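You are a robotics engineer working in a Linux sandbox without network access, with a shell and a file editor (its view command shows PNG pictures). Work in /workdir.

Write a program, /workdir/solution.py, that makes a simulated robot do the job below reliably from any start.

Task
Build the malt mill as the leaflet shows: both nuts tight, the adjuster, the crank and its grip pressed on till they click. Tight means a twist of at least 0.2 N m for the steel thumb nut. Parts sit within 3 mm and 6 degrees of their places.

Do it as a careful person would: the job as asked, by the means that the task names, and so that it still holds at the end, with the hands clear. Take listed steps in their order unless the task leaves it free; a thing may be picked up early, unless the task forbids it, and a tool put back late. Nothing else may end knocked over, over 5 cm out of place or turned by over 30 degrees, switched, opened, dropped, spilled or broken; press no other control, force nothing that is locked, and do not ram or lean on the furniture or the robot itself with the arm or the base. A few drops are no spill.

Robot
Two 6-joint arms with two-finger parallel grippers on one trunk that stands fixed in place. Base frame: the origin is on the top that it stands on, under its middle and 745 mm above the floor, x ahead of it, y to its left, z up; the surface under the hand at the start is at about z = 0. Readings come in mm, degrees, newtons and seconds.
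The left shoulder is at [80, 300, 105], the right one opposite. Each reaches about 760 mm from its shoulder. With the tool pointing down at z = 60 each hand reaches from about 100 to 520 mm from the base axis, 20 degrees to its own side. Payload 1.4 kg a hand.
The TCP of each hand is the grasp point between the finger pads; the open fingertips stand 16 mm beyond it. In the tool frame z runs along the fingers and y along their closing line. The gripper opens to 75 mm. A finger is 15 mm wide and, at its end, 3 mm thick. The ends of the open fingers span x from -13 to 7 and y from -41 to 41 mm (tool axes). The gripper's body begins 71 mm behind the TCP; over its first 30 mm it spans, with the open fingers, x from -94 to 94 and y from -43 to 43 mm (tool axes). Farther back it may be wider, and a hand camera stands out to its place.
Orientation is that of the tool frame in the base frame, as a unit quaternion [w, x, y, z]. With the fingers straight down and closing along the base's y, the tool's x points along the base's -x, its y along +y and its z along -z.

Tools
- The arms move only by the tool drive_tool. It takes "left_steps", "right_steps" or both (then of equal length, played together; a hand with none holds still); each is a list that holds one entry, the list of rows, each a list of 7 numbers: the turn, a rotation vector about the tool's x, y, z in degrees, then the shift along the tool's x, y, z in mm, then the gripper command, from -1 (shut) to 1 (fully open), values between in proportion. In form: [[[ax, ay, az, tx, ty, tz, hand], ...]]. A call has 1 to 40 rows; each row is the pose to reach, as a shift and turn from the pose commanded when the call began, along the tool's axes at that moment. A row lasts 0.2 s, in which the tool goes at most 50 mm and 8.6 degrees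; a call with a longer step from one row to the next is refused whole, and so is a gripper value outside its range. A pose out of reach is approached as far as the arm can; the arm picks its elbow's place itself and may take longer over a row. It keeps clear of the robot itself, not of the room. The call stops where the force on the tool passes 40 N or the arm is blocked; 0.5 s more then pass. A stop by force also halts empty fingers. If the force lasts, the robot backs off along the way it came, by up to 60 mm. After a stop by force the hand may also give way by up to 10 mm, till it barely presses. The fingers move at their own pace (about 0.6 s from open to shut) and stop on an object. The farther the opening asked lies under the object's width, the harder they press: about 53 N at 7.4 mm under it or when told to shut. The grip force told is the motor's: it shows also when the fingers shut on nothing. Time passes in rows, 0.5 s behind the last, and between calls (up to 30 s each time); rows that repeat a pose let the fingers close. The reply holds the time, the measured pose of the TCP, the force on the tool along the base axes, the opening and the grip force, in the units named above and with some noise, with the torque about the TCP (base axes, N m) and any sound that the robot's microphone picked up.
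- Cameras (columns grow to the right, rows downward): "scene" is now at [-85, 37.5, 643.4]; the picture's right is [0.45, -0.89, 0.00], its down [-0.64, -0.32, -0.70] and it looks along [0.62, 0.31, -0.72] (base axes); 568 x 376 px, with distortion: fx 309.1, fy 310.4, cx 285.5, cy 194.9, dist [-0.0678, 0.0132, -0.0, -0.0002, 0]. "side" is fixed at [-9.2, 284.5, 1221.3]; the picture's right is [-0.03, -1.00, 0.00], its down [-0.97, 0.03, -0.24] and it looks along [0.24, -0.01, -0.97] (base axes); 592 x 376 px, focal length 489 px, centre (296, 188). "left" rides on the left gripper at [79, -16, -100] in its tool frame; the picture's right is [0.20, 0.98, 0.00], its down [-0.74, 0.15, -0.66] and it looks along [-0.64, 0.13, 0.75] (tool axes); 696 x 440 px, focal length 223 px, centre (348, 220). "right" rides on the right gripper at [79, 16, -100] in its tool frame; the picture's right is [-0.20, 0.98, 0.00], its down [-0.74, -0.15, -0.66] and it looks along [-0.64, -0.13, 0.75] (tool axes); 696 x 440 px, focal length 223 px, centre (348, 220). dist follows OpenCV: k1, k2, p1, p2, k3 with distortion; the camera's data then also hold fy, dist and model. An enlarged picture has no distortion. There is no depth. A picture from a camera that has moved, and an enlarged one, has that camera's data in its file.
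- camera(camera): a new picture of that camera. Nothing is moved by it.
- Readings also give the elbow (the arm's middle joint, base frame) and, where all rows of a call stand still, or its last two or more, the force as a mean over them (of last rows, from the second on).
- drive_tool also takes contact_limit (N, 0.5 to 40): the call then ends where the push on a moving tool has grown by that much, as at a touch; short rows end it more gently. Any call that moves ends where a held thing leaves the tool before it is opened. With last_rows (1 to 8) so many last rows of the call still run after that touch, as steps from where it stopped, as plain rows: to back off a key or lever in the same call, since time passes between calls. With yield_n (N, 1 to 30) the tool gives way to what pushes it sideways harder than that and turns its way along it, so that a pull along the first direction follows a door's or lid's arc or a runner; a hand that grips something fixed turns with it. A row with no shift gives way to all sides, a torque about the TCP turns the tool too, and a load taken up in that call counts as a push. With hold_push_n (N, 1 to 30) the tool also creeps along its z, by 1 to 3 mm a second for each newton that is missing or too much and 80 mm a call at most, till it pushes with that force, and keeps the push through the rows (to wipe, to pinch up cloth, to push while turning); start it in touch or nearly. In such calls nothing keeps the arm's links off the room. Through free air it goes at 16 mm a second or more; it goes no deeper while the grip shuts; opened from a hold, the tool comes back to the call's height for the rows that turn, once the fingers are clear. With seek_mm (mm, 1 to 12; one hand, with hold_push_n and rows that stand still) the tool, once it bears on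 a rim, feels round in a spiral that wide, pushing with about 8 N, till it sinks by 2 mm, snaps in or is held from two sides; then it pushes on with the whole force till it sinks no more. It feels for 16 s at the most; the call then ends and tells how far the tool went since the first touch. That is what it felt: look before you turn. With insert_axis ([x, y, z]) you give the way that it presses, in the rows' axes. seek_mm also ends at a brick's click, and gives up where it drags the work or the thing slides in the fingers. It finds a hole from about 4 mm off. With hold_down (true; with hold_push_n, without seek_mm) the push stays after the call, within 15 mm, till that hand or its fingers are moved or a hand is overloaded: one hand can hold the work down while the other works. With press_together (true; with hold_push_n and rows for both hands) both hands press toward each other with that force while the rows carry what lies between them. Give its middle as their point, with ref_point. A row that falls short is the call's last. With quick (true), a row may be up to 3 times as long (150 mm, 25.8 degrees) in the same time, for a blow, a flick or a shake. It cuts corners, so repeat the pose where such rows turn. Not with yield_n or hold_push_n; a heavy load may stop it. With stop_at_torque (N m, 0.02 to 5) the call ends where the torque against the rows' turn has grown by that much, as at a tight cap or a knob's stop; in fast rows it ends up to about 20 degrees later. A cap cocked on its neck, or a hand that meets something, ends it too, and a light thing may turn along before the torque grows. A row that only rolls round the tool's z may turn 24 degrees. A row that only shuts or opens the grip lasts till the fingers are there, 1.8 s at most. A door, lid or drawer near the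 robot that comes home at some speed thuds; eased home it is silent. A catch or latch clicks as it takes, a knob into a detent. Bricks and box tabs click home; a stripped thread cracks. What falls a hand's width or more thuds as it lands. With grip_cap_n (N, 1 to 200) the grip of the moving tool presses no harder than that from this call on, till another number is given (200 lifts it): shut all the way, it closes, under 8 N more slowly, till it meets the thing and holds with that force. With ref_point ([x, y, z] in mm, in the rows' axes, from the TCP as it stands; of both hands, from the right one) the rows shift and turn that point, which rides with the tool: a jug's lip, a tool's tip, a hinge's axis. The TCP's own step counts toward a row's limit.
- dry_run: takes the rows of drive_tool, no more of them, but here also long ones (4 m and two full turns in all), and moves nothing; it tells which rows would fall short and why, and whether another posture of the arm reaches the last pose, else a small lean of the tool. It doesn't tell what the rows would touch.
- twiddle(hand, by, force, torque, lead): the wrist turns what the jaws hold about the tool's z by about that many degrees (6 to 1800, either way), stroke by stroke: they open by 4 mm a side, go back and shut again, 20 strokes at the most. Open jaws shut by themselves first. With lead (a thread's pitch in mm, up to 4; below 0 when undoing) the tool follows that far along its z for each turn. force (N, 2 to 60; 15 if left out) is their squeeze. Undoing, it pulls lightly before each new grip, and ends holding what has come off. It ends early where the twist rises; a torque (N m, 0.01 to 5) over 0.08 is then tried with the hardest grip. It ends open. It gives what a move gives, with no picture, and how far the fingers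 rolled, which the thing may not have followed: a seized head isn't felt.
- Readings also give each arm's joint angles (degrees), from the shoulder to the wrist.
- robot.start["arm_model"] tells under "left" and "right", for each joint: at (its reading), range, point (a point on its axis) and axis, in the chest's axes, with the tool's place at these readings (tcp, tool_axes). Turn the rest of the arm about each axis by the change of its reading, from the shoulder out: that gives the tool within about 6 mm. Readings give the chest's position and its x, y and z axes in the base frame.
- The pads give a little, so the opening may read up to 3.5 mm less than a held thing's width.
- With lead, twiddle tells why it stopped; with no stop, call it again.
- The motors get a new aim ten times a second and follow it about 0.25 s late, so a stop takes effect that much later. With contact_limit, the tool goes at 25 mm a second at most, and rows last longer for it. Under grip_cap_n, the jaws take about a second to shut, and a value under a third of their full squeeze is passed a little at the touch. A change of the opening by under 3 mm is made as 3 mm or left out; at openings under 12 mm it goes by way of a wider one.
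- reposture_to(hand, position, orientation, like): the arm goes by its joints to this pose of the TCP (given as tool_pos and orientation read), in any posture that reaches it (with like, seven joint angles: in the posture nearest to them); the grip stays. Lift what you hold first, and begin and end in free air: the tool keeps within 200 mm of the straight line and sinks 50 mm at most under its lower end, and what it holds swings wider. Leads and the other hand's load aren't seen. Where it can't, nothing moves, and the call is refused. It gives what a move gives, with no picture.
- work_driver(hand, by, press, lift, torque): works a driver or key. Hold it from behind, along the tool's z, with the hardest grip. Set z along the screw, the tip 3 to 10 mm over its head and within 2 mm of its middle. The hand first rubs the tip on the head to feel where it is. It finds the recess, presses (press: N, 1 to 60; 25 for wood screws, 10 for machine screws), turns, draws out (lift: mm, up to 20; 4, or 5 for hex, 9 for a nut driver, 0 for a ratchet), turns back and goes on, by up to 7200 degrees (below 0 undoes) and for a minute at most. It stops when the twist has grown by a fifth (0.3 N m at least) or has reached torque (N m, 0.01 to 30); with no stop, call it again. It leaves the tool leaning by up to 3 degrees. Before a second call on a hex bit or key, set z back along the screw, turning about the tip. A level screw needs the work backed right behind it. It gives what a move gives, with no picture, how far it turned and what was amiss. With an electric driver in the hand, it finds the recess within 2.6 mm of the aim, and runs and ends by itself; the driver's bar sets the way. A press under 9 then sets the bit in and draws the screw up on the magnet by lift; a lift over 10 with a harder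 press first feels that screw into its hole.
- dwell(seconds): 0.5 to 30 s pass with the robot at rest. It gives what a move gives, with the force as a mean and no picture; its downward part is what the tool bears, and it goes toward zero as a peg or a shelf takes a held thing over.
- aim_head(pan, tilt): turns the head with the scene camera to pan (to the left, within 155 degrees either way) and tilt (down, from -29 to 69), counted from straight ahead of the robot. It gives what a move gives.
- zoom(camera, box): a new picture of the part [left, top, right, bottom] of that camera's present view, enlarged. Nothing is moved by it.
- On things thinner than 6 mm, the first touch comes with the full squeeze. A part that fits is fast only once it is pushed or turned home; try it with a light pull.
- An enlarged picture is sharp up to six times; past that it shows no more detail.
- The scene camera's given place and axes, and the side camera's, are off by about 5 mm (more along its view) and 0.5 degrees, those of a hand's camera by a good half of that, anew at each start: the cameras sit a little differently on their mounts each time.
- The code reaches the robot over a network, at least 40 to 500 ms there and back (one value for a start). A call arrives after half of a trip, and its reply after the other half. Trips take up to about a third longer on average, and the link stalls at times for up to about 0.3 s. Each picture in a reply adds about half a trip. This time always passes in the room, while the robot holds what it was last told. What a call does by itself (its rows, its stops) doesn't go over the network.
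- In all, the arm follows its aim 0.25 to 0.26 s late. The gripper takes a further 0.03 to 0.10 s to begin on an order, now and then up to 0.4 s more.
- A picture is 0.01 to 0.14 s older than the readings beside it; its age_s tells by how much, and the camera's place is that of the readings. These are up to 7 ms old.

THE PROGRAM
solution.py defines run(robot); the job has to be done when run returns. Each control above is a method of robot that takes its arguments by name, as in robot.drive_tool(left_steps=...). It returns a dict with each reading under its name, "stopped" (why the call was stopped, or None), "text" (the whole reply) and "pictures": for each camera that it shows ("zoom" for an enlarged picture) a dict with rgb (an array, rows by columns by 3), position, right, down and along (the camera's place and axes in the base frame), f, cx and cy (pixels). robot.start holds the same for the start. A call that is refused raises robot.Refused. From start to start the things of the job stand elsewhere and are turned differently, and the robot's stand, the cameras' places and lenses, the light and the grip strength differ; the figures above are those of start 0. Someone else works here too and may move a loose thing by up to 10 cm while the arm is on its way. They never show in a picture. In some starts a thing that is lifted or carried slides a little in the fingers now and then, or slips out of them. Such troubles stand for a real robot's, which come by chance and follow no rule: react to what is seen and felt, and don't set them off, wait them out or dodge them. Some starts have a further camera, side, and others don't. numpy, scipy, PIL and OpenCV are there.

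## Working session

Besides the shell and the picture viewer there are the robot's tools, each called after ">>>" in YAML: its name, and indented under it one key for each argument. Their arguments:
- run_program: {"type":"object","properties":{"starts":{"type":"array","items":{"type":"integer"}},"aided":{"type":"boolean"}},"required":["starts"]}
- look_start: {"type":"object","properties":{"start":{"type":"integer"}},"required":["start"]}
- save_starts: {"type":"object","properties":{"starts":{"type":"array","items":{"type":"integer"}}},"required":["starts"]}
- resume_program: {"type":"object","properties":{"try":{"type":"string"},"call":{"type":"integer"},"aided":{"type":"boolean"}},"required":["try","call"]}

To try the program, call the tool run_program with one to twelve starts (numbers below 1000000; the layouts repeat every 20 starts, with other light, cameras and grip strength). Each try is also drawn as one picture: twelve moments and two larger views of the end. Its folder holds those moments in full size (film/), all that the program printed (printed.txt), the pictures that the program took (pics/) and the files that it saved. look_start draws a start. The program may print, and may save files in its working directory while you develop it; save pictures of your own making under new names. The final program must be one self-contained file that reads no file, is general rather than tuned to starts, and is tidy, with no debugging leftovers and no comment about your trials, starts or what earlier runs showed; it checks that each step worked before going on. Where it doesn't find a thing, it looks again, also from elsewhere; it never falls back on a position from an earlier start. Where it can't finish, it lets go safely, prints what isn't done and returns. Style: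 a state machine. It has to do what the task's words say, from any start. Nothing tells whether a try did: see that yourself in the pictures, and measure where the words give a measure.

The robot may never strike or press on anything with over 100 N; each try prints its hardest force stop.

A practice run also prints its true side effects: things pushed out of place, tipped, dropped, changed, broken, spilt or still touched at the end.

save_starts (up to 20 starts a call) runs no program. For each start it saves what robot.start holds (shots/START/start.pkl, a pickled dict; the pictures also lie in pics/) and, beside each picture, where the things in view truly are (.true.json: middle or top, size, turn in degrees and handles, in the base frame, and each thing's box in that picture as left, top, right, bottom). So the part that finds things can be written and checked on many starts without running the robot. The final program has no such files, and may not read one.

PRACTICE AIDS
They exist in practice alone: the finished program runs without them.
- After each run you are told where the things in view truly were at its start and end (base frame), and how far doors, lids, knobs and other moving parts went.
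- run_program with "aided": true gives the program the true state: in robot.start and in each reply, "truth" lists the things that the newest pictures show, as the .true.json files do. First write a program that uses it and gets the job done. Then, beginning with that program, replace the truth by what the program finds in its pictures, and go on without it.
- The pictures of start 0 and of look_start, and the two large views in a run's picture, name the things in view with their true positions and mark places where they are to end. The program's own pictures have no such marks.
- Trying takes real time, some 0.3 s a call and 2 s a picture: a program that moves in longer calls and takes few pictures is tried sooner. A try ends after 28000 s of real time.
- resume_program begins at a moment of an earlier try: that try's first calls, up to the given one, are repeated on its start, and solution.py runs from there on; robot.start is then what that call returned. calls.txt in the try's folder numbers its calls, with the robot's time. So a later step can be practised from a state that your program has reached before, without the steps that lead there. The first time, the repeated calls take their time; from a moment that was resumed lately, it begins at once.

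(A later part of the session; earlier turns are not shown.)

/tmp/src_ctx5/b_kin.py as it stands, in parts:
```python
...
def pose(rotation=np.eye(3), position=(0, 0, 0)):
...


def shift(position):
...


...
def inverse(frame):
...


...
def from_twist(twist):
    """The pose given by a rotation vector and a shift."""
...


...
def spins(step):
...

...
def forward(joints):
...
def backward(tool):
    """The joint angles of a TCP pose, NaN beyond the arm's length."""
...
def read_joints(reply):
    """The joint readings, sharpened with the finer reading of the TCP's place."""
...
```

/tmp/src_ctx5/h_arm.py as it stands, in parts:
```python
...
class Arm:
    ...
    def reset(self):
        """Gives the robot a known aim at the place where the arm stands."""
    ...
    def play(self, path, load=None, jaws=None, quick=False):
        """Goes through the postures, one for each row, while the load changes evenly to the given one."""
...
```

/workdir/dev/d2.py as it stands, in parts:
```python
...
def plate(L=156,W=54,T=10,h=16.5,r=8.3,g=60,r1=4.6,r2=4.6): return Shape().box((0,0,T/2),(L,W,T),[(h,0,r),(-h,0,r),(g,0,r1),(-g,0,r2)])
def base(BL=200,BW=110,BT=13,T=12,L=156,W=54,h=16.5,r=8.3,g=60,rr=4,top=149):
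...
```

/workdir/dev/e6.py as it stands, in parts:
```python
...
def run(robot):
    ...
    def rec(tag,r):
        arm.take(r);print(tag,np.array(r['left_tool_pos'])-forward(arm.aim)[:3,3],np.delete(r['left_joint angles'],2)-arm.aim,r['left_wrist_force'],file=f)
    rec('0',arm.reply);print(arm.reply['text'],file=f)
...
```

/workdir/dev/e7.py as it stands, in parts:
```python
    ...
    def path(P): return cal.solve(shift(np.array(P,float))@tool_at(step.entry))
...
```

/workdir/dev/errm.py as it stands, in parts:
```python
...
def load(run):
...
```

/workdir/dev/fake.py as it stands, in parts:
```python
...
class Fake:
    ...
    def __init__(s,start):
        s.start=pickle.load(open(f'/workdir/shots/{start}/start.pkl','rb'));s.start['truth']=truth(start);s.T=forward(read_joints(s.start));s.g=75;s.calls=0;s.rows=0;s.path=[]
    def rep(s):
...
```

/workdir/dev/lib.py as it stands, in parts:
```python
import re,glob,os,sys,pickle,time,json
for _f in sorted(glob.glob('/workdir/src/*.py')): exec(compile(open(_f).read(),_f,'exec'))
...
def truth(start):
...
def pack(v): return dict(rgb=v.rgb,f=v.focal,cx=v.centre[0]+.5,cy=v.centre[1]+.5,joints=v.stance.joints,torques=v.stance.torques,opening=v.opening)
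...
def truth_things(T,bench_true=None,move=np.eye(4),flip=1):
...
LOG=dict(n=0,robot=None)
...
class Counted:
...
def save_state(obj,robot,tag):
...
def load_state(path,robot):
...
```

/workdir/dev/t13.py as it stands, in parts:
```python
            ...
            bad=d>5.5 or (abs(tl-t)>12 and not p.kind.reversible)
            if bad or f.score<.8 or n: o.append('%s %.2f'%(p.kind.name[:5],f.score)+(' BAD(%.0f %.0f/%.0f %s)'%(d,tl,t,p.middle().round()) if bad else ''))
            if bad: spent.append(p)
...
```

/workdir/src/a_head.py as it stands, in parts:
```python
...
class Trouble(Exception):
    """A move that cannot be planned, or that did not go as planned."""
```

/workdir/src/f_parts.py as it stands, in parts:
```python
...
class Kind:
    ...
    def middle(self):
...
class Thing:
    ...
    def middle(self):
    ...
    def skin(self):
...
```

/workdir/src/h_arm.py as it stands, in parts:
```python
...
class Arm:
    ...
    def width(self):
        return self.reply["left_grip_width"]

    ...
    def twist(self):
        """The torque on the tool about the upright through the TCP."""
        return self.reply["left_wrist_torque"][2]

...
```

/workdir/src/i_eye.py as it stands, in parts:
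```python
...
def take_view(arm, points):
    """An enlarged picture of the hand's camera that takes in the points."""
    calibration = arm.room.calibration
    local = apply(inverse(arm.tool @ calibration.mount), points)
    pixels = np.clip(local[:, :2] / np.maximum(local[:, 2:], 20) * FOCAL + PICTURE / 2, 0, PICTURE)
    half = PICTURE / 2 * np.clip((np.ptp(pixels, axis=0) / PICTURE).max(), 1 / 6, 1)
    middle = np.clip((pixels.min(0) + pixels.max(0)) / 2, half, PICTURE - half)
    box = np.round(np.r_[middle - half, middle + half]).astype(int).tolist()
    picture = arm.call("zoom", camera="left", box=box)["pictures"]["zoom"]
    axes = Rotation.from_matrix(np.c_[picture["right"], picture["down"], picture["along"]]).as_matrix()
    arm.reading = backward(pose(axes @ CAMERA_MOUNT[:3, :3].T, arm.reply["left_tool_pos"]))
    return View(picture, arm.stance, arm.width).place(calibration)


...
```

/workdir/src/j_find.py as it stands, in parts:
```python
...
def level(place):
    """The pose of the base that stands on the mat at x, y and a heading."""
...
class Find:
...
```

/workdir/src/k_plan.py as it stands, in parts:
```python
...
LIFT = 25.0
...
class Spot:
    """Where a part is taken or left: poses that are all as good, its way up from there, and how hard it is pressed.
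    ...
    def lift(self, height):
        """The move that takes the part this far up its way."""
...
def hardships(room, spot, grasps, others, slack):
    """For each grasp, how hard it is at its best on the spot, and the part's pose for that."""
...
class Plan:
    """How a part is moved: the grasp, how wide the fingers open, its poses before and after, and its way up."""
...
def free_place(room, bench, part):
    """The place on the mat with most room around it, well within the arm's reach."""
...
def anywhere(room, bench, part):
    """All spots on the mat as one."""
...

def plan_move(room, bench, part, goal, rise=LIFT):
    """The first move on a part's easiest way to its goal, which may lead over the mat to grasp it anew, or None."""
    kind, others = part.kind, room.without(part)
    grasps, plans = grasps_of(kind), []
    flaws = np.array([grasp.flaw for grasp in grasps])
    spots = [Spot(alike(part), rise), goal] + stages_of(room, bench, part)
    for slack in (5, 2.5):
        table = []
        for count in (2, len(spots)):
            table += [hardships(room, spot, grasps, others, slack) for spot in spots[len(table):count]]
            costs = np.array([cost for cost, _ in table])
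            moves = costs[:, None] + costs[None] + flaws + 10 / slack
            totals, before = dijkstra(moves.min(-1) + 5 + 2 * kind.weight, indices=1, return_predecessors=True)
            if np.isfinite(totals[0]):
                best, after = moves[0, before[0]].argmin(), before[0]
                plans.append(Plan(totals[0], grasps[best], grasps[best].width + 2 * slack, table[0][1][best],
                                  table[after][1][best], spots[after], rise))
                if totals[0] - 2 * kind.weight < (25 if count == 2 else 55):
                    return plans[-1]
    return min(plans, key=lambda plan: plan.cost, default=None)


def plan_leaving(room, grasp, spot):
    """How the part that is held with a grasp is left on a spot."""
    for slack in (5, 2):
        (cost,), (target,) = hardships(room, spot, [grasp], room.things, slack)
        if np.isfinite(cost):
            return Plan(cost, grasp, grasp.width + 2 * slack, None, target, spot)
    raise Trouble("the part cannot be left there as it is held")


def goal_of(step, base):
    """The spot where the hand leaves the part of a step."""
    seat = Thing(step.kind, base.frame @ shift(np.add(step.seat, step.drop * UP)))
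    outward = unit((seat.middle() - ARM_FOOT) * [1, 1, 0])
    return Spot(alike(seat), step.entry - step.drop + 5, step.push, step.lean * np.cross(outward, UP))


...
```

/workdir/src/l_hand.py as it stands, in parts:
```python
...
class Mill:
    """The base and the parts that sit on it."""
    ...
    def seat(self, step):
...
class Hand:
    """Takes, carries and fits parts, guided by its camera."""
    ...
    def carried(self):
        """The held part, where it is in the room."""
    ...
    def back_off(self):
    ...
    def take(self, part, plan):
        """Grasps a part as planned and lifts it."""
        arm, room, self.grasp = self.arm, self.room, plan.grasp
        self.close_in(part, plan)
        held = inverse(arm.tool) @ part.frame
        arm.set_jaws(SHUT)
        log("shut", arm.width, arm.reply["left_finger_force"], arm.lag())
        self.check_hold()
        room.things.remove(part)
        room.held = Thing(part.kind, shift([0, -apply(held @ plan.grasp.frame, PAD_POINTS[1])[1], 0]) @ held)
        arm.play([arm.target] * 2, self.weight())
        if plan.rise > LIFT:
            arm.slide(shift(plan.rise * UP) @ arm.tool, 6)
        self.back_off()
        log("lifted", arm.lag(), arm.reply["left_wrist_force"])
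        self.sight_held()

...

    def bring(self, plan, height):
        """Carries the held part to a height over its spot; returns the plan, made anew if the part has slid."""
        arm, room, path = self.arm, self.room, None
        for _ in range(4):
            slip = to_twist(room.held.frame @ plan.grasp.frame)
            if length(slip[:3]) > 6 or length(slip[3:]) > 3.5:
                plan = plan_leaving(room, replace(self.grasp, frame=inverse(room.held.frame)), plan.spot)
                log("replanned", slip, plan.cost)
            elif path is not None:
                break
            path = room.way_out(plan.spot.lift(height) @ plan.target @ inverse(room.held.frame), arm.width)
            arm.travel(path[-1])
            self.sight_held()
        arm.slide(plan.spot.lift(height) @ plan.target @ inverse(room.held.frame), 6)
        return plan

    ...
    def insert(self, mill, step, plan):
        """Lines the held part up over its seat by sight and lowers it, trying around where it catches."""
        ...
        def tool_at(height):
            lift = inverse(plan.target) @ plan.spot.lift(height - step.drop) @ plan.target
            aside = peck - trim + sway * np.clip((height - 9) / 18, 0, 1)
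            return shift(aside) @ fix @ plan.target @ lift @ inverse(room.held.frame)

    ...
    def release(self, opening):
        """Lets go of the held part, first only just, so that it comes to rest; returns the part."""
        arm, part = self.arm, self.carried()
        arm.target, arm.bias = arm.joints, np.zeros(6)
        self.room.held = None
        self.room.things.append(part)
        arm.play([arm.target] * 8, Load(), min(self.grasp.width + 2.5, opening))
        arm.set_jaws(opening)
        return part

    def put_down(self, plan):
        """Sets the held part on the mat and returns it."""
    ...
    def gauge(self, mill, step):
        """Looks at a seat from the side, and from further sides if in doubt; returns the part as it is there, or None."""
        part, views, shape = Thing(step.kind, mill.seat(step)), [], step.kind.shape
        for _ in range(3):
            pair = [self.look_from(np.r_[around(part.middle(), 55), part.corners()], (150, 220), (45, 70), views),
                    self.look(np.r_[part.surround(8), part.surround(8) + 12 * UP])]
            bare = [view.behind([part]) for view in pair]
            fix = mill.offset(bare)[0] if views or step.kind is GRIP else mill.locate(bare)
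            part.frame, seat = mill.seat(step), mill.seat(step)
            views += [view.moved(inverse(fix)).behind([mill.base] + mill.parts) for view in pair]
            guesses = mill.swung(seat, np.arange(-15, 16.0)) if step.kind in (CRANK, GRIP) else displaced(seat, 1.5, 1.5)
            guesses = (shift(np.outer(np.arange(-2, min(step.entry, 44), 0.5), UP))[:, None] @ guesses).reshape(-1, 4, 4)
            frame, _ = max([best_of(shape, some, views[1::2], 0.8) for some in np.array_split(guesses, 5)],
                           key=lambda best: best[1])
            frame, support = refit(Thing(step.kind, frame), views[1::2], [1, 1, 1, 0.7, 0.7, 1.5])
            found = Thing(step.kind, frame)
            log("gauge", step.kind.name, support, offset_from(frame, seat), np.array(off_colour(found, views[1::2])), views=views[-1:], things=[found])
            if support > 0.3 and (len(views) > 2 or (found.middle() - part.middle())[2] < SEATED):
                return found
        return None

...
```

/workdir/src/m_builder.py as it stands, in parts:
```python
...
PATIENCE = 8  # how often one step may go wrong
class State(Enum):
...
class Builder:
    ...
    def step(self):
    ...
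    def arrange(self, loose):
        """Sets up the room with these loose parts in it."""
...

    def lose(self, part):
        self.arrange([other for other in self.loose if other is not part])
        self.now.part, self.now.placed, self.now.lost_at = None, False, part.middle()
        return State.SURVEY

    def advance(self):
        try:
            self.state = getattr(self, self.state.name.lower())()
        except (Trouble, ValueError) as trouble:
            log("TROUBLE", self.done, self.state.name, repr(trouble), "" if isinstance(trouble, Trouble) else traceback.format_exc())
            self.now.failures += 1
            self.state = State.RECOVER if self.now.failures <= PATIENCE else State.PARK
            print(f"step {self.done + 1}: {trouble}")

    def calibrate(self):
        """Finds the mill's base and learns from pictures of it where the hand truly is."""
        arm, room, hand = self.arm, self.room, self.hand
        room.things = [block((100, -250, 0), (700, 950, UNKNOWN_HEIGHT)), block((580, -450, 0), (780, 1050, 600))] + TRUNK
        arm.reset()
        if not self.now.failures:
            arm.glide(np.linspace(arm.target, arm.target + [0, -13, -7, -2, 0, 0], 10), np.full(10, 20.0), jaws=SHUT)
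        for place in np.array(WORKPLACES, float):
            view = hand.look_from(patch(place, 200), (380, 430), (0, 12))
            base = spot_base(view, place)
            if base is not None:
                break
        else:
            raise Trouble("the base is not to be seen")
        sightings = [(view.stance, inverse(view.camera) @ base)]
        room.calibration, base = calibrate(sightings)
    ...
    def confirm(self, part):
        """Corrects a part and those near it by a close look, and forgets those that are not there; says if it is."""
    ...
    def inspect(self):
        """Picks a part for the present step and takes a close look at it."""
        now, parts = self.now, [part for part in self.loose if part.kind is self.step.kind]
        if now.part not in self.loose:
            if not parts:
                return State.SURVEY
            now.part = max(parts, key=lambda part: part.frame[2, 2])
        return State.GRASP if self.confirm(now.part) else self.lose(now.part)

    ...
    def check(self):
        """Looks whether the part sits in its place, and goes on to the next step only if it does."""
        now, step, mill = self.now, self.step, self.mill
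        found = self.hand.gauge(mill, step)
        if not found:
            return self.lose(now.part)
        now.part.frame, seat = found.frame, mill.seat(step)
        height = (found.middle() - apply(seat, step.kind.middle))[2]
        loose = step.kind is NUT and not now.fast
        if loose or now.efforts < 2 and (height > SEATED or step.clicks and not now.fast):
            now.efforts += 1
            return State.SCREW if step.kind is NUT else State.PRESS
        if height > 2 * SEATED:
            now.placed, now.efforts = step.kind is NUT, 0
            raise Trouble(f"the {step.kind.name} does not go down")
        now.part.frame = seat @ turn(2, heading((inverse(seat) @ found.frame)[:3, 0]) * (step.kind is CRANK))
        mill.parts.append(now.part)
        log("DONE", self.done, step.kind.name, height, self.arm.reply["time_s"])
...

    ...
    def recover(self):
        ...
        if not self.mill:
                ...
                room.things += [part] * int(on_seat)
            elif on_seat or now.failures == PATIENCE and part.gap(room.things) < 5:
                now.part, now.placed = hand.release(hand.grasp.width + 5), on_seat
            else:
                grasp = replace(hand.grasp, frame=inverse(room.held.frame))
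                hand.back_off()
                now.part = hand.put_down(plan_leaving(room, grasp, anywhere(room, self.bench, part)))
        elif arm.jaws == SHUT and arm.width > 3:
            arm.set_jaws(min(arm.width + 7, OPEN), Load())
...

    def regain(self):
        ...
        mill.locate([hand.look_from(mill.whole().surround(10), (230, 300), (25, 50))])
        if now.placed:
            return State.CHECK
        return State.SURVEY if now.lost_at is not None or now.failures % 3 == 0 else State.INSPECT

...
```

```bash
cd /workdir; python - <<'EOF'
def sub(f,a,b,n=1):
    s=open('src/'+f).read();assert a in s,(f,a);open('src/'+f,'w').write(s.replace(a,b) if n==0 else s.replace(a,b,n))
sub('l_hand.py','''            lift = inverse(plan.target) @ plan.spot.lift(height - step.drop) @ plan.target
''','')
sub('l_hand.py','fix @ plan.target @ lift @ inverse','fix @ plan.spot.lift(height - step.drop) @ plan.target @ inverse')
sub('l_hand.py','plan = plan_leaving(room, replace(self.grasp, frame=inverse(room.held.frame)), plan.spot)','plan = self.plan_for([plan.spot])')
sub('l_hand.py','''    def bring(self''','''    def plan_for(self, spots):
        """How the part, as it is held now, is left on the first of the spots that allows it."""
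        grasp = replace(self.grasp, frame=inverse(self.room.held.frame))
        for spot, slack in itertools.product(spots, (5, 2)):
            (cost,), (target,) = hardships(self.room, spot, [grasp], self.room.things, slack)
            if np.isfinite(cost):
                return Plan(cost, grasp, grasp.width + 2 * slack, None, target, spot)
        raise Trouble("the part cannot be left there as it is held")

    def bring(self''')
s=open('src/k_plan.py').read();a=s.index('def plan_leaving');b=s.index('def goal_of');open('src/k_plan.py','w').write(s[:a]+s[b:])
sub('k_plan.py','''def plan_move(''','''def anyhow(room, bench, part):
    """Spots over the mat for a part that keeps its present lean, from touching it to a little above."""
    low = shift([*-part.middle()[:2], -part.skin()[:, 2].min()]) @ part.frame
    return [Spot(shift(free_place(room, bench, part) + height * UP) @ spins(15) @ low, LIFT) for height in (1, 12, 24)]


def plan_move(''')
sub('m_builder.py','''        if not found:
            return self.lose(now.part)
        now.part.frame, seat = found.frame, mill.seat(step)
''','''        seat = mill.seat(step)
        self.arrange([part for part in self.loose if part is not now.part] + [found] * bool(found))
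        now.part, now.placed = found, bool(found)
        if not found:
            now.lost_at = seat[:3, 3]
            return State.SURVEY
''')
sub('m_builder.py','''        return State.GRASP if self.confirm(now.part) else self.lose(now.part)''','''        if self.confirm(now.part):
            return State.GRASP
        now.lost_at = now.part.middle()
        raise Trouble(f"the {now.part.kind.name} is gone from its place")''')
s=open('src/m_builder.py').read();a=s.index('    def lose(');b=s.index('    def advance');open('src/m_builder.py','w').write(s[:a]+s[b:])
sub('m_builder.py','''        arm.reset()
        if room.held:
            part = hand.carried()
            offset''','''        arm.target, arm.bias = arm.joints, np.zeros(6)
        if arm.reply["stopped"]:
            with suppress(Trouble):
                arm.reset()
        if room.held:
            part = hand.carried()
            offset''')
sub('m_builder.py','''            elif on_seat or now.failures == PATIENCE and part.gap(room.things) < 5:
                now.part, now.placed = hand.release(hand.grasp.width + 5), on_seat
            else:
                grasp = replace(hand.grasp, frame=inverse(room.held.frame))
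                hand.back_off()
                now.part = hand.put_down(plan_leaving(room, grasp, anywhere(room, self.bench, part)))
''','''            elif on_seat:
                now.part, now.placed = hand.release(hand.grasp.width + 5), True
            else:
                hand.back_off()
                now.part = hand.put_down(hand.plan_for([anywhere(room, self.bench, part)] + anyhow(room, self.bench, part)))
''')
sub('m_builder.py','''        if now.placed:
            return State.CHECK''','''        if now.placed or self.step.kind in self.missing and now.failures % 4 == 0:
            return State.CHECK''')
sub('m_builder.py','''        now, parts = self.now, [part for part in self.loose if part.kind is self.step.kind]
''','''        now, parts = self.now, [part for part in self.loose if part.kind is self.step.kind]
''')
EOF
sed -i 's/^import re,glob,os,sys,pickle,time,json$/import re,glob,os,sys,pickle,time,json,traceback/' dev/lib.py
cp dev/h.py dev/h_old.py
cat > dev/h.py <<'EOF'
import sys;sys.path.insert(0,'/workdir/dev')
from lib import *
import lib
class Aided(Builder):
    def survey(self):
        if self.mill.parts or self.loose or self.now.failures: return super().survey()
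        T=truth(self.layout);plate=[t for t in T if 'plate' in t['name']][0]['centre']
        self.arrange(truth_things(T,move=self.bench.frame@shift([100-plate[0],-plate[1],0])));return State.INSPECT
def keep_views(V):
    LOG['sv']=LOG.get('sv',0)+1;b=LOG['b']
    pickle.dump(([(pack(v),v.tool,v.camera) for v in V],b.bench.frame,b.mill.base.frame,[(t.kind.name,t.frame) for t in b.mill.parts],[(t.kind.name,t.frame) for t in b.loose]),open('survey%d.pkl'%LOG['sv'],'wb'))
def run(robot,until=16,state=None,cls=Builder,fix=None,subset=None):
    st=int(os.getcwd().split('start')[-1])
    if isinstance(state,dict): state=state[st]
    if state and not state.endswith('pkl'): state='%s/states/%s.pkl'%tuple(state.split(':'))
    if subset and st in subset: lib.LEAFLET=[LEAFLET[i] for i in subset[st]];cls=Aided
    robot=Counted(robot,int(state.split('/')[-1][:-4]) if state else 0)
    b=load_state('/workdir/runs/'+state,robot) if state else cls(robot)
    b.layout=st%20;LOG['views']=keep_views;LOG['b']=b
    if fix: fix(b)
    while b.state is not State.DONE and (b.done<until or until==16):
        t=time.process_time();b.advance();save_state(b,robot,'%s t=%.0f cpu=%.0f'%(b.state.name,b.arm.reply['time_s'],time.process_time()-t))
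EOF
sed -i 's/if isinstance(o,Step): return .S%d.%LEAFLET.index(o)/if isinstance(o,Step): return "S%d"%LEAFLET.index(o)/' dev/lib.py
cat > go <<'EOF'
#!/bin/bash
# ./go UNTIL [run:call ...]   env: CLS FIX SUB
u=$1; shift; d=""; for a in "$@"; do s=${a#*start}; d="$d ${s%%:*}:'$a',"; done
[ -n "$d" ] && st="{$d}" || st=None
printf "import sys;sys.path.insert(0,'/workdir/dev')\nimport h\ndef run(robot): h.run(robot,until=$u,state=$st${CLS:+,cls=h.$CLS}${FIX:+,fix=h.$FIX}${SUB:+,subset=$SUB})\n" > /workdir/solution.py
EOF
cat > dev/f1.py <<'EOF'
"""Runs the state machine on a kinematic fake robot with blind vision, to catch plain errors."""
from lib import *
import lib,h
class Fake:
    class Refused(Exception): pass
    def __init__(s,start):
        s.start=pickle.load(open(f'/workdir/shots/{start}/start.pkl','rb'));s.T=forward(read_joints(s.start));s.g=75;s.t=0;s.tw=0
    def rep(s):
        q=backward(s.T);assert (q>JOINT_MIN).all() and (q<JOINT_MAX).all(),q
        w=s.g if s.g>1 else (23 if b.state is State.SCREW else b.hand.grasp.width-1 if b.hand.grasp and b.state not in(State.PRESS,State.SURVEY) else 0)
        s.tw=s.tw+.03 if b.state is State.SCREW and s.g<1 else s.tw*(b.state is State.SCREW)
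        return {'stopped':None,'text':'','left_tool_pos':s.T[:3,3].tolist(),'left_joint angles':np.insert(q,2,0).tolist(),'left_grip_width':w,'left_wrist_force':[0,0,0],'left_wrist_torque':[0,0,s.tw],'left_finger_force':0,'time_s':s.t}
    def reposture_to(s,hand,position,orientation):
        s.T=pose(Rotation.from_quat(np.roll(orientation,-1)).as_matrix(),position);return s.rep()
    def drive_tool(s,left_steps,**k):
        R=np.array(left_steps[0]);assert len(R)<=40;s.t+=.2*len(R)+.8
        s.T=s.T@from_twist(R[-1,:6]);s.g=(R[-1,6]+1)*37.5;return s.rep()
    def zoom(s,camera,box):
        k=696/(box[2]-box[0]);C=s.T@CAMERA_MOUNT;return {'pictures':{'zoom':dict(rgb=np.zeros((440,696,3),'u1'),f=223.1*k,cx=(348-box[0])*k,cy=(220-box[1])*k,right=C[:3,0],down=C[:3,1],along=C[:3,2])}}
s=int(sys.argv[1]);os.chdir('/tmp');open('log.txt','w')
lib.MOTOR_GIVE=0*MOTOR_GIVE
lib.best_of=lambda sh,F,v,blur=1:(F[len(F)//2],1.)
lib.refit=lambda t,*a:(t.frame,1.)
lib.home_in=lambda t,*a:Find(t,1.);lib.identify=lib.home_in;lib.glance=lambda t,*a:Find(t,1.)
lib.refine=lambda sh,f,*a:Fit(f,1.,1,0)
Hand.gauge_=Hand.gauge
def gauge(s,m,st): s.gauge_(m,st);return Thing(st.kind,m.seat(st))
Hand.gauge=gauge
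b=h.Aided(Fake(s));b.layout=s;base=level([315,320,90]);b.mill,b.bench=Mill(Thing(BASE,base)),Thing(BENCH,base@BENCH_FROM_BASE);b.arrange([]);b.state=State.SURVEY;b.arm.reset()
b.arm.play(np.linspace(b.arm.target,b.arm.target+[0,-13,-7,-2,0,0],10));n=0
while b.state is not State.DONE:
    t=time.time();b.advance();n+=1;print(b.done,b.state.name,'%.0f/%.0f'%(b.arm.reply['time_s'],time.time()-t),end=' | ',flush=True)
    if n in (3,30): b.now.failures+=1;b.state=State.RECOVER
EOF
cd dev; export OMP_NUM_THREADS=1; time python f1.py 0; grep -A12 TROUBLE /tmp/log.txt | cut -c1-200 | head -40
```

```text
0 INSPECT 3/0 | 0 GRASP 11/1 | 0 INSERT 22/4 | 0 REGAIN 39/1 | 0 INSPECT 45/0 | 0 GRASP 52/0 | 0 INSERT 68/4 | 0 CHECK 94/1 | 1 INSPECT 98/0 | 1 GRASP 106/1 | 1 INSERT 118/3 | 1 CHECK 145/1 | 2 INSPECT 148/0 | 2 GRASP 157/0 | 2 INSERT 172/7 | 2 CHECK 203/2 | 3 INSPECT 206/0 | 3 GRASP 213/0 | 3 INSERT 226/8 | 3 CHECK 264/2 | 4 INSPECT 267/0 | 4 GRASP 277/5 | 4 INSERT 290/6 | 4 CHECK 322/1 | 5 INSPECT 328/0 | 5 GRASP 334/1 | 5 INSERT 346/6 | 5 CHECK 376/0 | 6 INSPECT 383/0 | 6 GRASP 391/0 | 6 REGAIN 394/0 | 6 INSPECT 400/0 | 6 GRASP 407/0 | 6 INSERT 419/26 | 6 CHECK 460/1 | 7 INSPECT 466/0 | 7 GRASP 475/0 | 7 INSERT 487/23 | 7 CHECK 527/1 | 8 INSPECT 532/0 | 8 GRASP 539/1 | 8 INSERT 556/4 | 8 CHECK 588/1 | 9 INSPECT 596/0 | 9 GRASP 606/0 | 9 INSERT 619/2 | 9 CHECK 651/1 | 10 INSPECT 656/0 | 10 GRASP 666/0 | 10 PUT_DOWN 683/15 | 10 INSPECT 700/1 | 10 GRASP 706/1 | 10 PUT_DOWN 718/16 | 10 INSPECT 735/1 | 10 GRASP 741/0 | 10 INSERT 754/3 | 10 CHECK 786/1 | 11 INSPECT 788/0 | 11 GRASP 796/1 | 11 INSERT 808/8 | 11 CHECK 832/1 | 11 SCREW 835/0 | 11 CHECK 883/4 | 12 INSPECT 885/0 | 12 GRASP 892/1 | 12 INSERT 906/6 | 12 CHECK 931/1 | 12 SCREW 934/0 | 12 CHECK 979/4 | 13 INSPECT 982/0 |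 13 GRASP 988/1 | 13 INSERT 1001/8 | 13 CHECK 1033/1 | 13 PRESS 1036/0 | 13 CHECK 1055/1 | 13 PRESS 1057/0 | 13 CHECK 1077/1 | 14 INSPECT 1079/0 | 14 GRASP 1087/1 | 14 PUT_DOWN 1102/23 | 14 INSPECT 1123/2 | 14 GRASP 1129/1 | 14 PUT_DOWN 1141/22 | 14 INSPECT 1157/1 | 14 GRASP 1163/1 | 14 INSERT 1176/2 | 14 CHECK 1203/1 | 14 PRESS 1206/0 | 14 CHECK 1226/1 | 14 PRESS 1228/0 | 14 CHECK 1248/1 | 15 INSPECT 1249/0 | 15 GRASP 1257/1 | 15 INSERT 1269/7 | 15 CHECK 1305/1 | 15 PRESS 1311/0 | 15 CHECK 1333/0 | 15 PRESS 1338/0 | 15 CHECK 1359/0 | 16 PARK 1365/0 | The mill is built.
16 DONE 1372/0 | 
real	4m16.561s
user	4m13.385s
sys	0m0.840s
```

```bash
cd /workdir; ./go 16
```

```text
(no output)
```

>>> run_program:
  starts: [100,103,109,113]

```text
start 100: the program ran to its end; ended at 2382 s after 1090 calls; force stops 0; side effects: none; picture: runs/026_start100/film.png
truly, at the start (base frame, mm): bronze bush middle [223.0, 427.0, 20.0], turned -158.0 degrees; bronze bush middle [282.0, 721.0, 8.0], turned 109.0 degrees; bronze bush middle [157.0, 257.0, 8.0], turned -17.0 degrees; bronze bush middle [346.0, 723.0, 8.0], turned 170.0 degrees; long drive roller middle [510.0, 682.0, 28.0], turned 155.0 degrees; short idler roller middle [441.0, 705.0, 66.0], turned -70.0 degrees; white thrust ring middle [212.0, 591.0, 17.0], turned -49.0 degrees; black spacer tube middle [470.0, 150.0, 59.0], turned -90.0 degrees; white thrust ring middle [394.0, 576.0, 17.0], turned -33.0 degrees; black spacer tube middle [470.0, 80.0, 59.0], turned -90.0 degrees; red end plate middle [460.0, 320.0, 27.0], turned -90.0 degrees; steel thumb nut middle [315.0, 142.0, 20.0], turned -142.0 degrees; steel thumb nut middle [416.0, 3.0, 20.0], turned 116.0 degrees; yellow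 gap adjuster middle [280.0, 96.0, 20.0], turned -120.0 degrees; green crank middle [385.0, 152.0, 23.0], turned 121.0 degrees; wooden crank grip middle [210.0, 152.0, 23.0], turned -42.0 degrees
truly, at the end (base frame, mm): bronze bush middle [316.0, 304.0, 41.0], turned 157.0 degrees; bronze bush middle [282.0, 721.0, 8.0], turned 109.0 degrees; bronze bush middle [157.0, 257.0, 8.0], turned -17.0 degrees; bronze bush middle [315.0, 337.0, 41.0], turned -159.0 degrees; long drive roller middle [315.0, 338.0, 106.0], turned 176.0 degrees; short idler roller middle [316.0, 304.0, 100.0], turned -106.0 degrees; white thrust ring middle [315.0, 338.0, 130.0], turned 36.0 degrees; black spacer tube middle [315.0, 260.0, 89.0], turned -81.0 degrees; white thrust ring middle [316.0, 304.0, 130.0], turned -57.0 degrees; black spacer tube middle [316.0, 380.0, 89.0], turned -108.0 degrees; red end plate middle [460.0, 320.0, 27.0], turned -90.0 degrees; steel thumb nut middle [315.0, 142.0, 20.0], turned -142.0 degrees; steel thumb nut middle [416.0, 3.0, 20.0], turned 116.0 degrees; yellow gap adjuster middle [280.0, 96.0, 20.0], turned -120.0 degrees; green crank middle [260.0, 559.0, 23.0], turned 60.0 degrees; wooden crank grip middle [210.0, 152.0, 23.0], turned -42.0 degrees
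step 1: a short roller is not to be found
step 4: the short roller is gone from its place
step 4: the short roller is gone from its place
step 4: a short roller is not to be found
step 4: the short roller is gone from its place
step 4: a short roller is not to be found
step 9: no way to grasp the end plate
step 9: the fingers do not get around the crank
step 9: no way to grasp the end plate
step 9: no way to grasp the end plate
step 9: no way to grasp the end plate
step 9: no way to grasp the end plate
step 9: no way to grasp the end plate
step 9: no way to grasp the end plate
step 9: no way to grasp the end plate
Not done: end plate, bush, bush, nut, nut, adjuster, crank, grip

start 103: the program ran to its end; ended at 2895 s after 1545 calls; force stops 0; side effects: none; picture: runs/026_start103/film.png
truly, at the start (base frame, mm): bronze bush middle [241.0, 516.0, 20.0], turned -69.0 degrees; bronze bush middle [332.0, 481.0, 20.0], turned -114.0 degrees; bronze bush middle [391.0, 474.0, 20.0], turned 29.0 degrees; bronze bush middle [390.0, 685.0, 20.0], turned 36.0 degrees; long drive roller middle [393.0, 425.0, 32.0], turned 141.0 degrees; short idler roller middle [478.0, 673.0, 28.0], turned 100.0 degrees; white thrust ring middle [343.0, 763.0, 5.0], turned -33.0 degrees; black spacer tube middle [470.0, 150.0, 59.0], turned -90.0 degrees; white thrust ring middle [213.0, 461.0, 17.0], turned 104.0 degrees; black spacer tube middle [470.0, 80.0, 59.0], turned -90.0 degrees; red end plate middle [460.0, 320.0, 27.0], turned -90.0 degrees; steel thumb nut middle [292.0, 182.0, 20.0], turned 106.0 degrees; steel thumb nut middle [294.0, 105.0, 20.0], turned 3.0 degrees; yellow gap adjuster middle [287.0, 50.0, 20.0], turned 76.0 degrees; green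 crank middle [380.0, 35.0, 46.0], turned -25.0 degrees; wooden crank grip middle [444.0, -36.0, 23.0], turned -120.0 degrees
truly, at the end (base frame, mm): bronze bush middle [314.0, 303.0, 41.0], turned 20.0 degrees; bronze bush middle [314.0, 303.0, 144.0], turned -113.0 degrees; bronze bush middle [315.0, 335.0, 41.0], turned -158.0 degrees; bronze bush middle [315.0, 337.0, 144.0], turned -23.0 degrees; long drive roller middle [315.0, 336.0, 106.0], turned -149.0 degrees; short idler roller middle [314.0, 303.0, 100.0], turned 77.0 degrees; white thrust ring middle [315.0, 336.0, 130.0], turned -129.0 degrees; black spacer tube middle [315.0, 380.0, 88.0], turned -101.0 degrees; white thrust ring middle [314.0, 303.0, 130.0], turned -31.0 degrees; black spacer tube middle [313.0, 260.0, 88.0], turned -85.0 degrees; red end plate middle [314.0, 320.0, 140.0], turned -91.0 degrees; steel thumb nut middle [315.0, 380.0, 153.0], turned 7.0 degrees; steel thumb nut middle [314.0, 260.0, 153.0], turned 68.0 degrees; yellow gap adjuster middle [314.0, 303.0, 163.0], turned 103.0 degrees; green crank middle [316.0, 388.0, 194.0], turned -91.0 degrees; wooden crank grip middle [317.0, 438.0, 222.0], turned 158.0 degrees
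step 4: the fingers do not get around the short roller
step 8: no way to grasp the tube
step 8: the tube is gone from its place
step 8: the tube is gone from its place
The mill is built.

start 109: the program ran to its end; ended at 3170 s after 1474 calls; force stops 0; side effects: none; picture: runs/026_start109/film.png
truly, at the start (base frame, mm): bronze bush middle [339.0, 636.0, 20.0], turned -32.0 degrees; bronze bush middle [268.0, 458.0, 20.0], turned -150.0 degrees; bronze bush middle [418.0, 603.0, 20.0], turned -22.0 degrees; bronze bush middle [429.0, 497.0, 20.0], turned 64.0 degrees; long drive roller middle [509.0, 481.0, 28.0], turned 3.0 degrees; short idler roller middle [481.0, 639.0, 28.0], turned 60.0 degrees; black spacer tube middle [470.0, 150.0, 59.0], turned -90.0 degrees; white thrust ring middle [335.0, 471.0, 17.0], turned -2.0 degrees; black spacer tube middle [470.0, 80.0, 59.0], turned -90.0 degrees; red end plate middle [460.0, 320.0, 27.0], turned -90.0 degrees; steel thumb nut middle [279.0, 152.0, 20.0], turned 178.0 degrees; steel thumb nut middle [282.0, 99.0, 20.0], turned -22.0 degrees; yellow gap adjuster middle [444.0, 27.0, 20.0], turned 89.0 degrees; green crank middle [366.0, 155.0, 23.0], turned -141.0 degrees; wooden crank grip middle [485.0, -38.0, 24.0], turned -72.0 degrees; sugar drops carton middle [365.0, -270.0, 11.0], turned -86.0 degrees
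truly, at the end (base frame, mm): bronze bush middle [314.0, 303.0, 144.0], turned -68.0 degrees; bronze bush middle [314.0, 336.0, 41.0], turned 21.0 degrees; bronze bush middle [314.0, 303.0, 41.0], turned -137.0 degrees; bronze bush middle [314.0, 336.0, 144.0], turned 67.0 degrees; long drive roller middle [314.0, 336.0, 106.0], turned 179.0 degrees; short idler roller middle [314.0, 303.0, 100.0], turned 84.0 degrees; black spacer tube middle [314.0, 259.0, 88.0], turned -37.0 degrees; white thrust ring middle [314.0, 336.0, 130.0], turned -155.0 degrees; black spacer tube middle [315.0, 380.0, 88.0], turned -103.0 degrees; red end plate middle [314.0, 319.0, 140.0], turned 89.0 degrees; steel thumb nut middle [314.0, 260.0, 153.0], turned 143.0 degrees; steel thumb nut middle [315.0, 380.0, 153.0], turned -94.0 degrees; yellow gap adjuster middle [314.0, 303.0, 163.0], turned 109.0 degrees; green crank middle [319.0, 387.0, 194.0], turned -95.0 degrees; wooden crank grip middle [323.0, 437.0, 223.0], turned 109.0 degrees; sugar drops carton middle [365.0, -270.0, 11.0], turned -86.0 degrees
step 6: the ring does not go in
The mill is built.

start 113: the program ran to its end; ended at 3584 s after 1677 calls; force stops 0; side effects: none; picture: runs/026_start113/film.png
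truly, at the start (base frame, mm): bronze bush middle [187.0, 712.0, 8.0], turned -150.0 degrees; bronze bush middle [298.0, 471.0, 20.0], turned 97.0 degrees; bronze bush middle [230.0, 281.0, 20.0], turned -156.0 degrees; bronze bush middle [246.0, 678.0, 20.0], turned -101.0 degrees; long drive roller middle [446.0, 641.0, 30.0], turned -105.0 degrees; short idler roller middle [502.0, 658.0, 28.0], turned 61.0 degrees; white thrust ring middle [323.0, 676.0, 17.0], turned 35.0 degrees; black spacer tube middle [470.0, 150.0, 59.0], turned -90.0 degrees; white thrust ring middle [390.0, 715.0, 5.0], turned 151.0 degrees; black spacer tube middle [470.0, 80.0, 59.0], turned -90.0 degrees; red end plate middle [460.0, 320.0, 27.0], turned -90.0 degrees; steel thumb nut middle [416.0, 108.0, 20.0], turned 163.0 degrees; steel thumb nut middle [295.0, 122.0, 20.0], turned 104.0 degrees; yellow gap adjuster middle [422.0, 51.0, 20.0], turned 13.0 degrees; green crank middle [370.0, 80.0, 46.0], turned 90.0 degrees; wooden crank grip middle [208.0, 122.0, 23.0], turned -3.0 degrees
truly, at the end (base frame, mm): bronze bush middle [314.0, 304.0, 41.0], turned -85.0 degrees; bronze bush middle [313.0, 336.0, 41.0], turned 24.0 degrees; bronze bush middle [314.0, 304.0, 144.0], turned -69.0 degrees; bronze bush middle [313.0, 338.0, 144.0], turned 157.0 degrees; long drive roller middle [313.0, 337.0, 106.0], turned 129.0 degrees; short idler roller middle [314.0, 304.0, 100.0], turned 88.0 degrees; white thrust ring middle [313.0, 338.0, 130.0], turned -78.0 degrees; black spacer tube middle [315.0, 381.0, 88.0], turned -88.0 degrees; white thrust ring middle [314.0, 304.0, 130.0], turned 151.0 degrees; black spacer tube middle [314.0, 260.0, 88.0], turned -9.0 degrees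; red end plate middle [314.0, 320.0, 140.0], turned -91.0 degrees; steel thumb nut middle [314.0, 261.0, 153.0], turned 122.0 degrees; steel thumb nut middle [314.0, 381.0, 153.0], turned -7.0 degrees; yellow gap adjuster middle [314.0, 304.0, 163.0], turned 174.0 degrees; green crank middle [310.0, 388.0, 194.0], turned -87.0 degrees; wooden crank grip middle [308.0, 439.0, 223.0], turned -175.0 degrees
step 1: a short roller is not to be found
step 1: the bush does not go in
step 12: the nut is not where it was
step 13: the nut is not where it was
step 15: the part cannot be left there as it is held
step 15: the crank is not where it was
step 16: the fingers do not hold the part
step 16: the grip is gone from its place
step 16: a grip is not to be found
step 16: the grip is gone from its place
The mill is built.
```

```bash
cd /workdir; cd runs; grep -h "ROBOT" 026_start*/log.txt | sed 's/@[0-9]*//; s/[-0-9.]\+/N/g' | sort | uniq -c | sort -rn | cut -c1-220 | head -20; grep -E "^DONE" 026_start109/log.txt | tr '\n' ';'
```

```text
      9 ROBOT drive_tool heard: snap 
DONE 0 bush 0.21 321.30 @126;DONE 1 bush 0.09 412.10 @167;DONE 2 long roller -0.09 494.00 @206;DONE 3 short roller 0.64 598.80 @250;DONE 4 ring 0.92 691.90 @291;DONE 5 ring 0.45 1104.00 @486;DONE 6 tube -0.40 1210.90 @532;DONE 7 tube -0.02 1321.50 @576;DONE 8 end plate 0.00 1422.10 @623;DONE 9 bush -0.04 1511.00 @669;DONE 10 bush 0.21 1593.70 @710;DONE 11 nut -0.53 2079.70 @949;DONE 12 nut -0.21 2587.00 @1202;DONE 13 adjuster 1.09 2745.50 @1282;DONE 14 crank 0.78 3021.80 @1402;DONE 15 grip 0.94 3158.30 @1470;
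```

View /workdir/runs/026_start109/film.png

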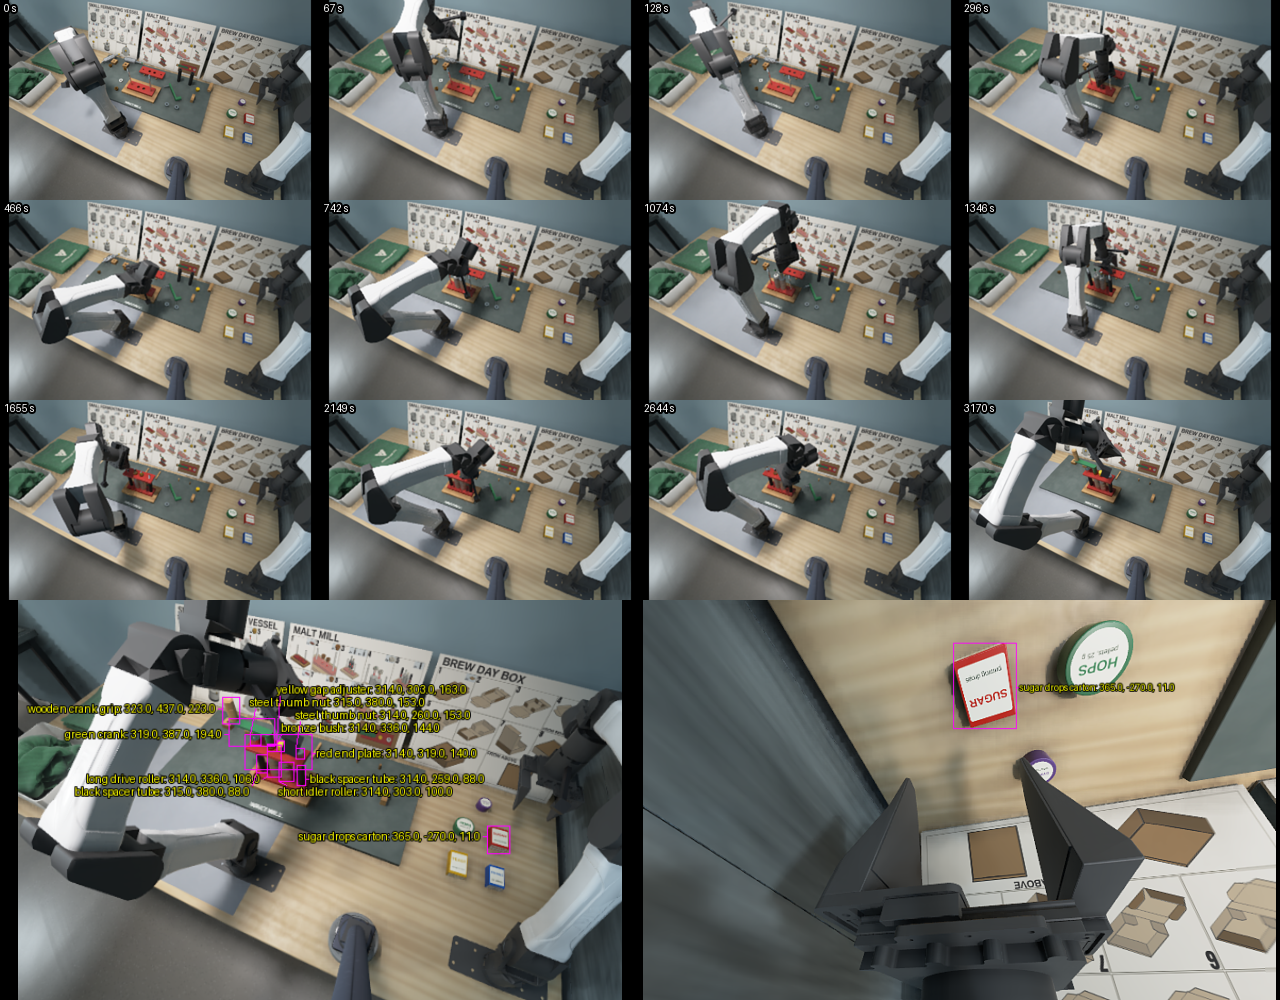

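```bash
cd /workdir/runs; awk '/^DONE 10/,/^DONE 11/' 026_start109/log.txt | grep -E "^(strokes|stroke|nut|tight|gauge)" | cut -c1-110 | awk 'NR<9 || NR>30'; for s in 103 109 113; do grep -E "^strokes" 026_start$s/log.txt; grep -c "^stroke " 026_start$s/log.txt; done
```

```text
gauge nut 0.49 [-0.2 0.1 0. -0.6 1.  7.6] [1.8 0. ] #214 @748
gauge nut 0.38 [ 0. -0.1 0.  1.  0.6 7.6] [1.8 0. ] #217 @751
strokes -0.00 -150.00 tilt-19/-88 z166 7.57 @751
nut 0.52 7.57 7.75 #220 @755
stroke 0 7.75 0.03 [0.4 0.1 2.4] [ 0.2 1.1 -0.3] 22.90 14.10 @760
stroke 1 7.23 0.00 [ 0.3 -0.7 2.3] [-0.1 1.4 -1.5] 22.90 11.00 @766
stroke 2 6.71 -0.01 [-0.6 0.4 2.8] [-0.  1.7 -0.7] 23.00 10.70 @772
nut 0.55 6.19 6.50 #223 @776
tight -6.12 0.21 [1. 0.3 1.9] [ 0.9 -0.6 -0. ] @894
tight -7.56 0.21 [ 0.1 -0.2 2. ] [ 0.6 -0.3 -0.1] @895
tight -9.00 0.21 [0.7 0.2 2.6] [ 0.6 -0.2 0. ] @896
tight -10.44 0.27 [ 0.8 -1.1 2.1] [ 0.6 -0.2 -0. ] @897
tight -11.52 0.30 [0.2 0.4 3. ] [ 0.6 -0.5 -0. ] @898
tight -12.42 0.24 [-0.2 0.3 4.9] [ 0.8 -0.8 -0. ] @899
tight -13.68 0.29 [ 1.1 -0.7 2.9] [ 0.7 -0.6 -0.1] @900
tight -14.64 0.26 [ 0.8 -0.2 3.5] [ 0.6 -0.3 0.1] @901
tight -15.78 0.32 [ 0.6 -0.5 2. ] [ 0.6 -0.5 0.1] @902
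tight -16.56 0.32 [ 1.2 -1.5 4.1] [ 0.8 -0.9 0.2] @903
tight -17.34 0.32 [0.2 0.1 2.1] [ 0.7 -0.6 0. ] @904
tight -18.12 0.41 [ 0.3 -2.4 3.1] [ 0.7 -0.3 0. ] @905
tight -18.82 0.33 [0.7 0.5 2.1] [ 0.7 -0.4 0.1] @906
tight -19.54 0.38 [-0.1 0.4 3.5] [ 0.7 -0.5 0.1] @907
tight -20.24 0.37 [ 0.1 -1.1 1.8] [ 0.8 -0.6 0.1] @908
tight -20.94 0.33 [-1.1 0.2 2.3] [ 0.9 -0.7 -0. ] @909
tight -21.66 0.41 [ 0.7 -0.8 1.3] [ 0.7 -0.4 -0.2] @910
tight -22.36 0.43 [ 0.5 -1.3 3.2] [ 0.6 -0. -0.4] @911
tight -23.06 0.33 [ 0.4 -0.7 1.6] [ 0.9 -0.8 -0.3] @912
tight -23.78 0.38 [0.1 0.4 2.4] [ 0.9 -0.7 -0.1] @913
tight -24.48 0.35 [ 0.9 -0.7 3.9] [ 0.9 -0.6 -0.1] @914
tight -25.18 0.38 [ 0.3 -0.9 1.2] [ 0.9 -0.6 -0.2] @915
tight -25.88 0.40 [0.6 0.6 1.4] [ 1. -0.6 -0.2] @916
tight -26.58 0.40 [ 0.3 -0.3 1.7] [ 0.9 -0.5 -0.2] @917
tight -27.28 0.34 [-0.1 -0.4 1.5] [ 0.9 -0.7 -0.1] @918
tight -27.98 0.38 [-0.3 0.3 1.9] [ 0.9 -0.4 -0.1] @919
tight -28.68 0.30 [-0.1 1.9 3.3] [ 0.9 -0.5 -0.3] @920
tight -29.58 0.33 [ 1. -0.5 2.5] [ 0.9 0.1 -0.1] @921
tight -30.30 0.32 [ 2.4 -1.3 2. ] [ 1. -0.1 -0.1] @922
tight -31.08 0.32 [1.1 0.8 3.3] [ 1. -0.2 -0.1] @923
tight -31.86 0.29 [ 0.5 -1.  3.9] [ 1. -0.1 -0.1] @924
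tight -32.82 0.26 [ 0.2 -0.3 1.2] [ 1. -0.2 -0.2] @925
tight -33.96 0.25 [ 0.8 -0.5 0.7] [ 0.9 -0.1 -0.1] @926
tight -35.16 0.25 [ 0.5 -0.4 0.7] [ 1. -0.1 -0.2] @927
tight -36.36 0.21 [0.2 0.4 2.5] [ 1.2 -0.6 -0.3] @928
tight -37.80 0.21 [0.3 0.2 2.1] [ 1.2 -0.6 -0.3] @929
tight -39.24 0.12 [ 0.5 -0.5 1.5] [ 1.1 -0.5 -0.3] @930
tight -41.22 0.17 [0.4 0.4 2.2] [ 1.2 -0.5 -0.3] @931
tight -42.90 0.08 [-0.1 0.  1.6] [ 1.2 -0.2 -0.3] @932
tight -45.12 0.12 [-1. -0.4 1.4] [ 1.4 -0.1 -0.3] @933
tight -47.10 0.16 [0.6 0.7 0.3] [ 1.5 0.1 -0.2] @934
tight -48.84 0.20 [1.3 0. 1.6] [ 1.6 0.2 -0.1] @935
tight -50.34 0.22 [1.2 1.3 1.2] [ 2.  0.2 -0. ] @936
tight -51.72 0.32 [0.4 0.2 1. ] [ 2.  0.5 -0.1] @937
tight -52.50 0.36 [ 1.4 -0.3 2.4] [ 2.1 0.5 -0.1] @938
tight -53.20 0.36 [ 1.1 -1.1 2.1] [ 2.2 0.1 -0.1] @939
tight -53.90 0.41 [ 0.7 -0.9 2.5] [ 2.2 0.3 -0.2] @940
tight -54.60 0.39 [0.4 0. 2.7] [ 2.  0.3 -0.4] @941
tight -55.30 0.38 [1.6 0. 2.4] [ 2.1 0.3 -0.4] @942
tight -56.00 0.33 [1.5 0.3 2.4] [ 2.1 0. -0.3] @943
tight -56.72 0.46 [-0.2 -1.5 1.2] [ 2.1 0.2 -0.5] @944
gauge nut 0.47 [ 0.5 -0.2 0.  1.2 1.5 -0.5] [3.6 0. ] #241 @949
strokes -0.00 -145.00 tilt-30/-90 z165 7.41 @726
strokes -30.00 -170.00 tilt-40/-120 z164 7.68 @1096
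38
strokes -0.00 -150.00 tilt-19/-88 z166 7.57 @751
strokes -25.00 -175.00 tilt-19/-114 z166 7.63 @990
36
strokes -350.00 -515.00 tilt-10/-80 z164 7.80 @840
strokes -15.00 -180.00 tilt-10/-105 z164 7.56 @1059
30
```

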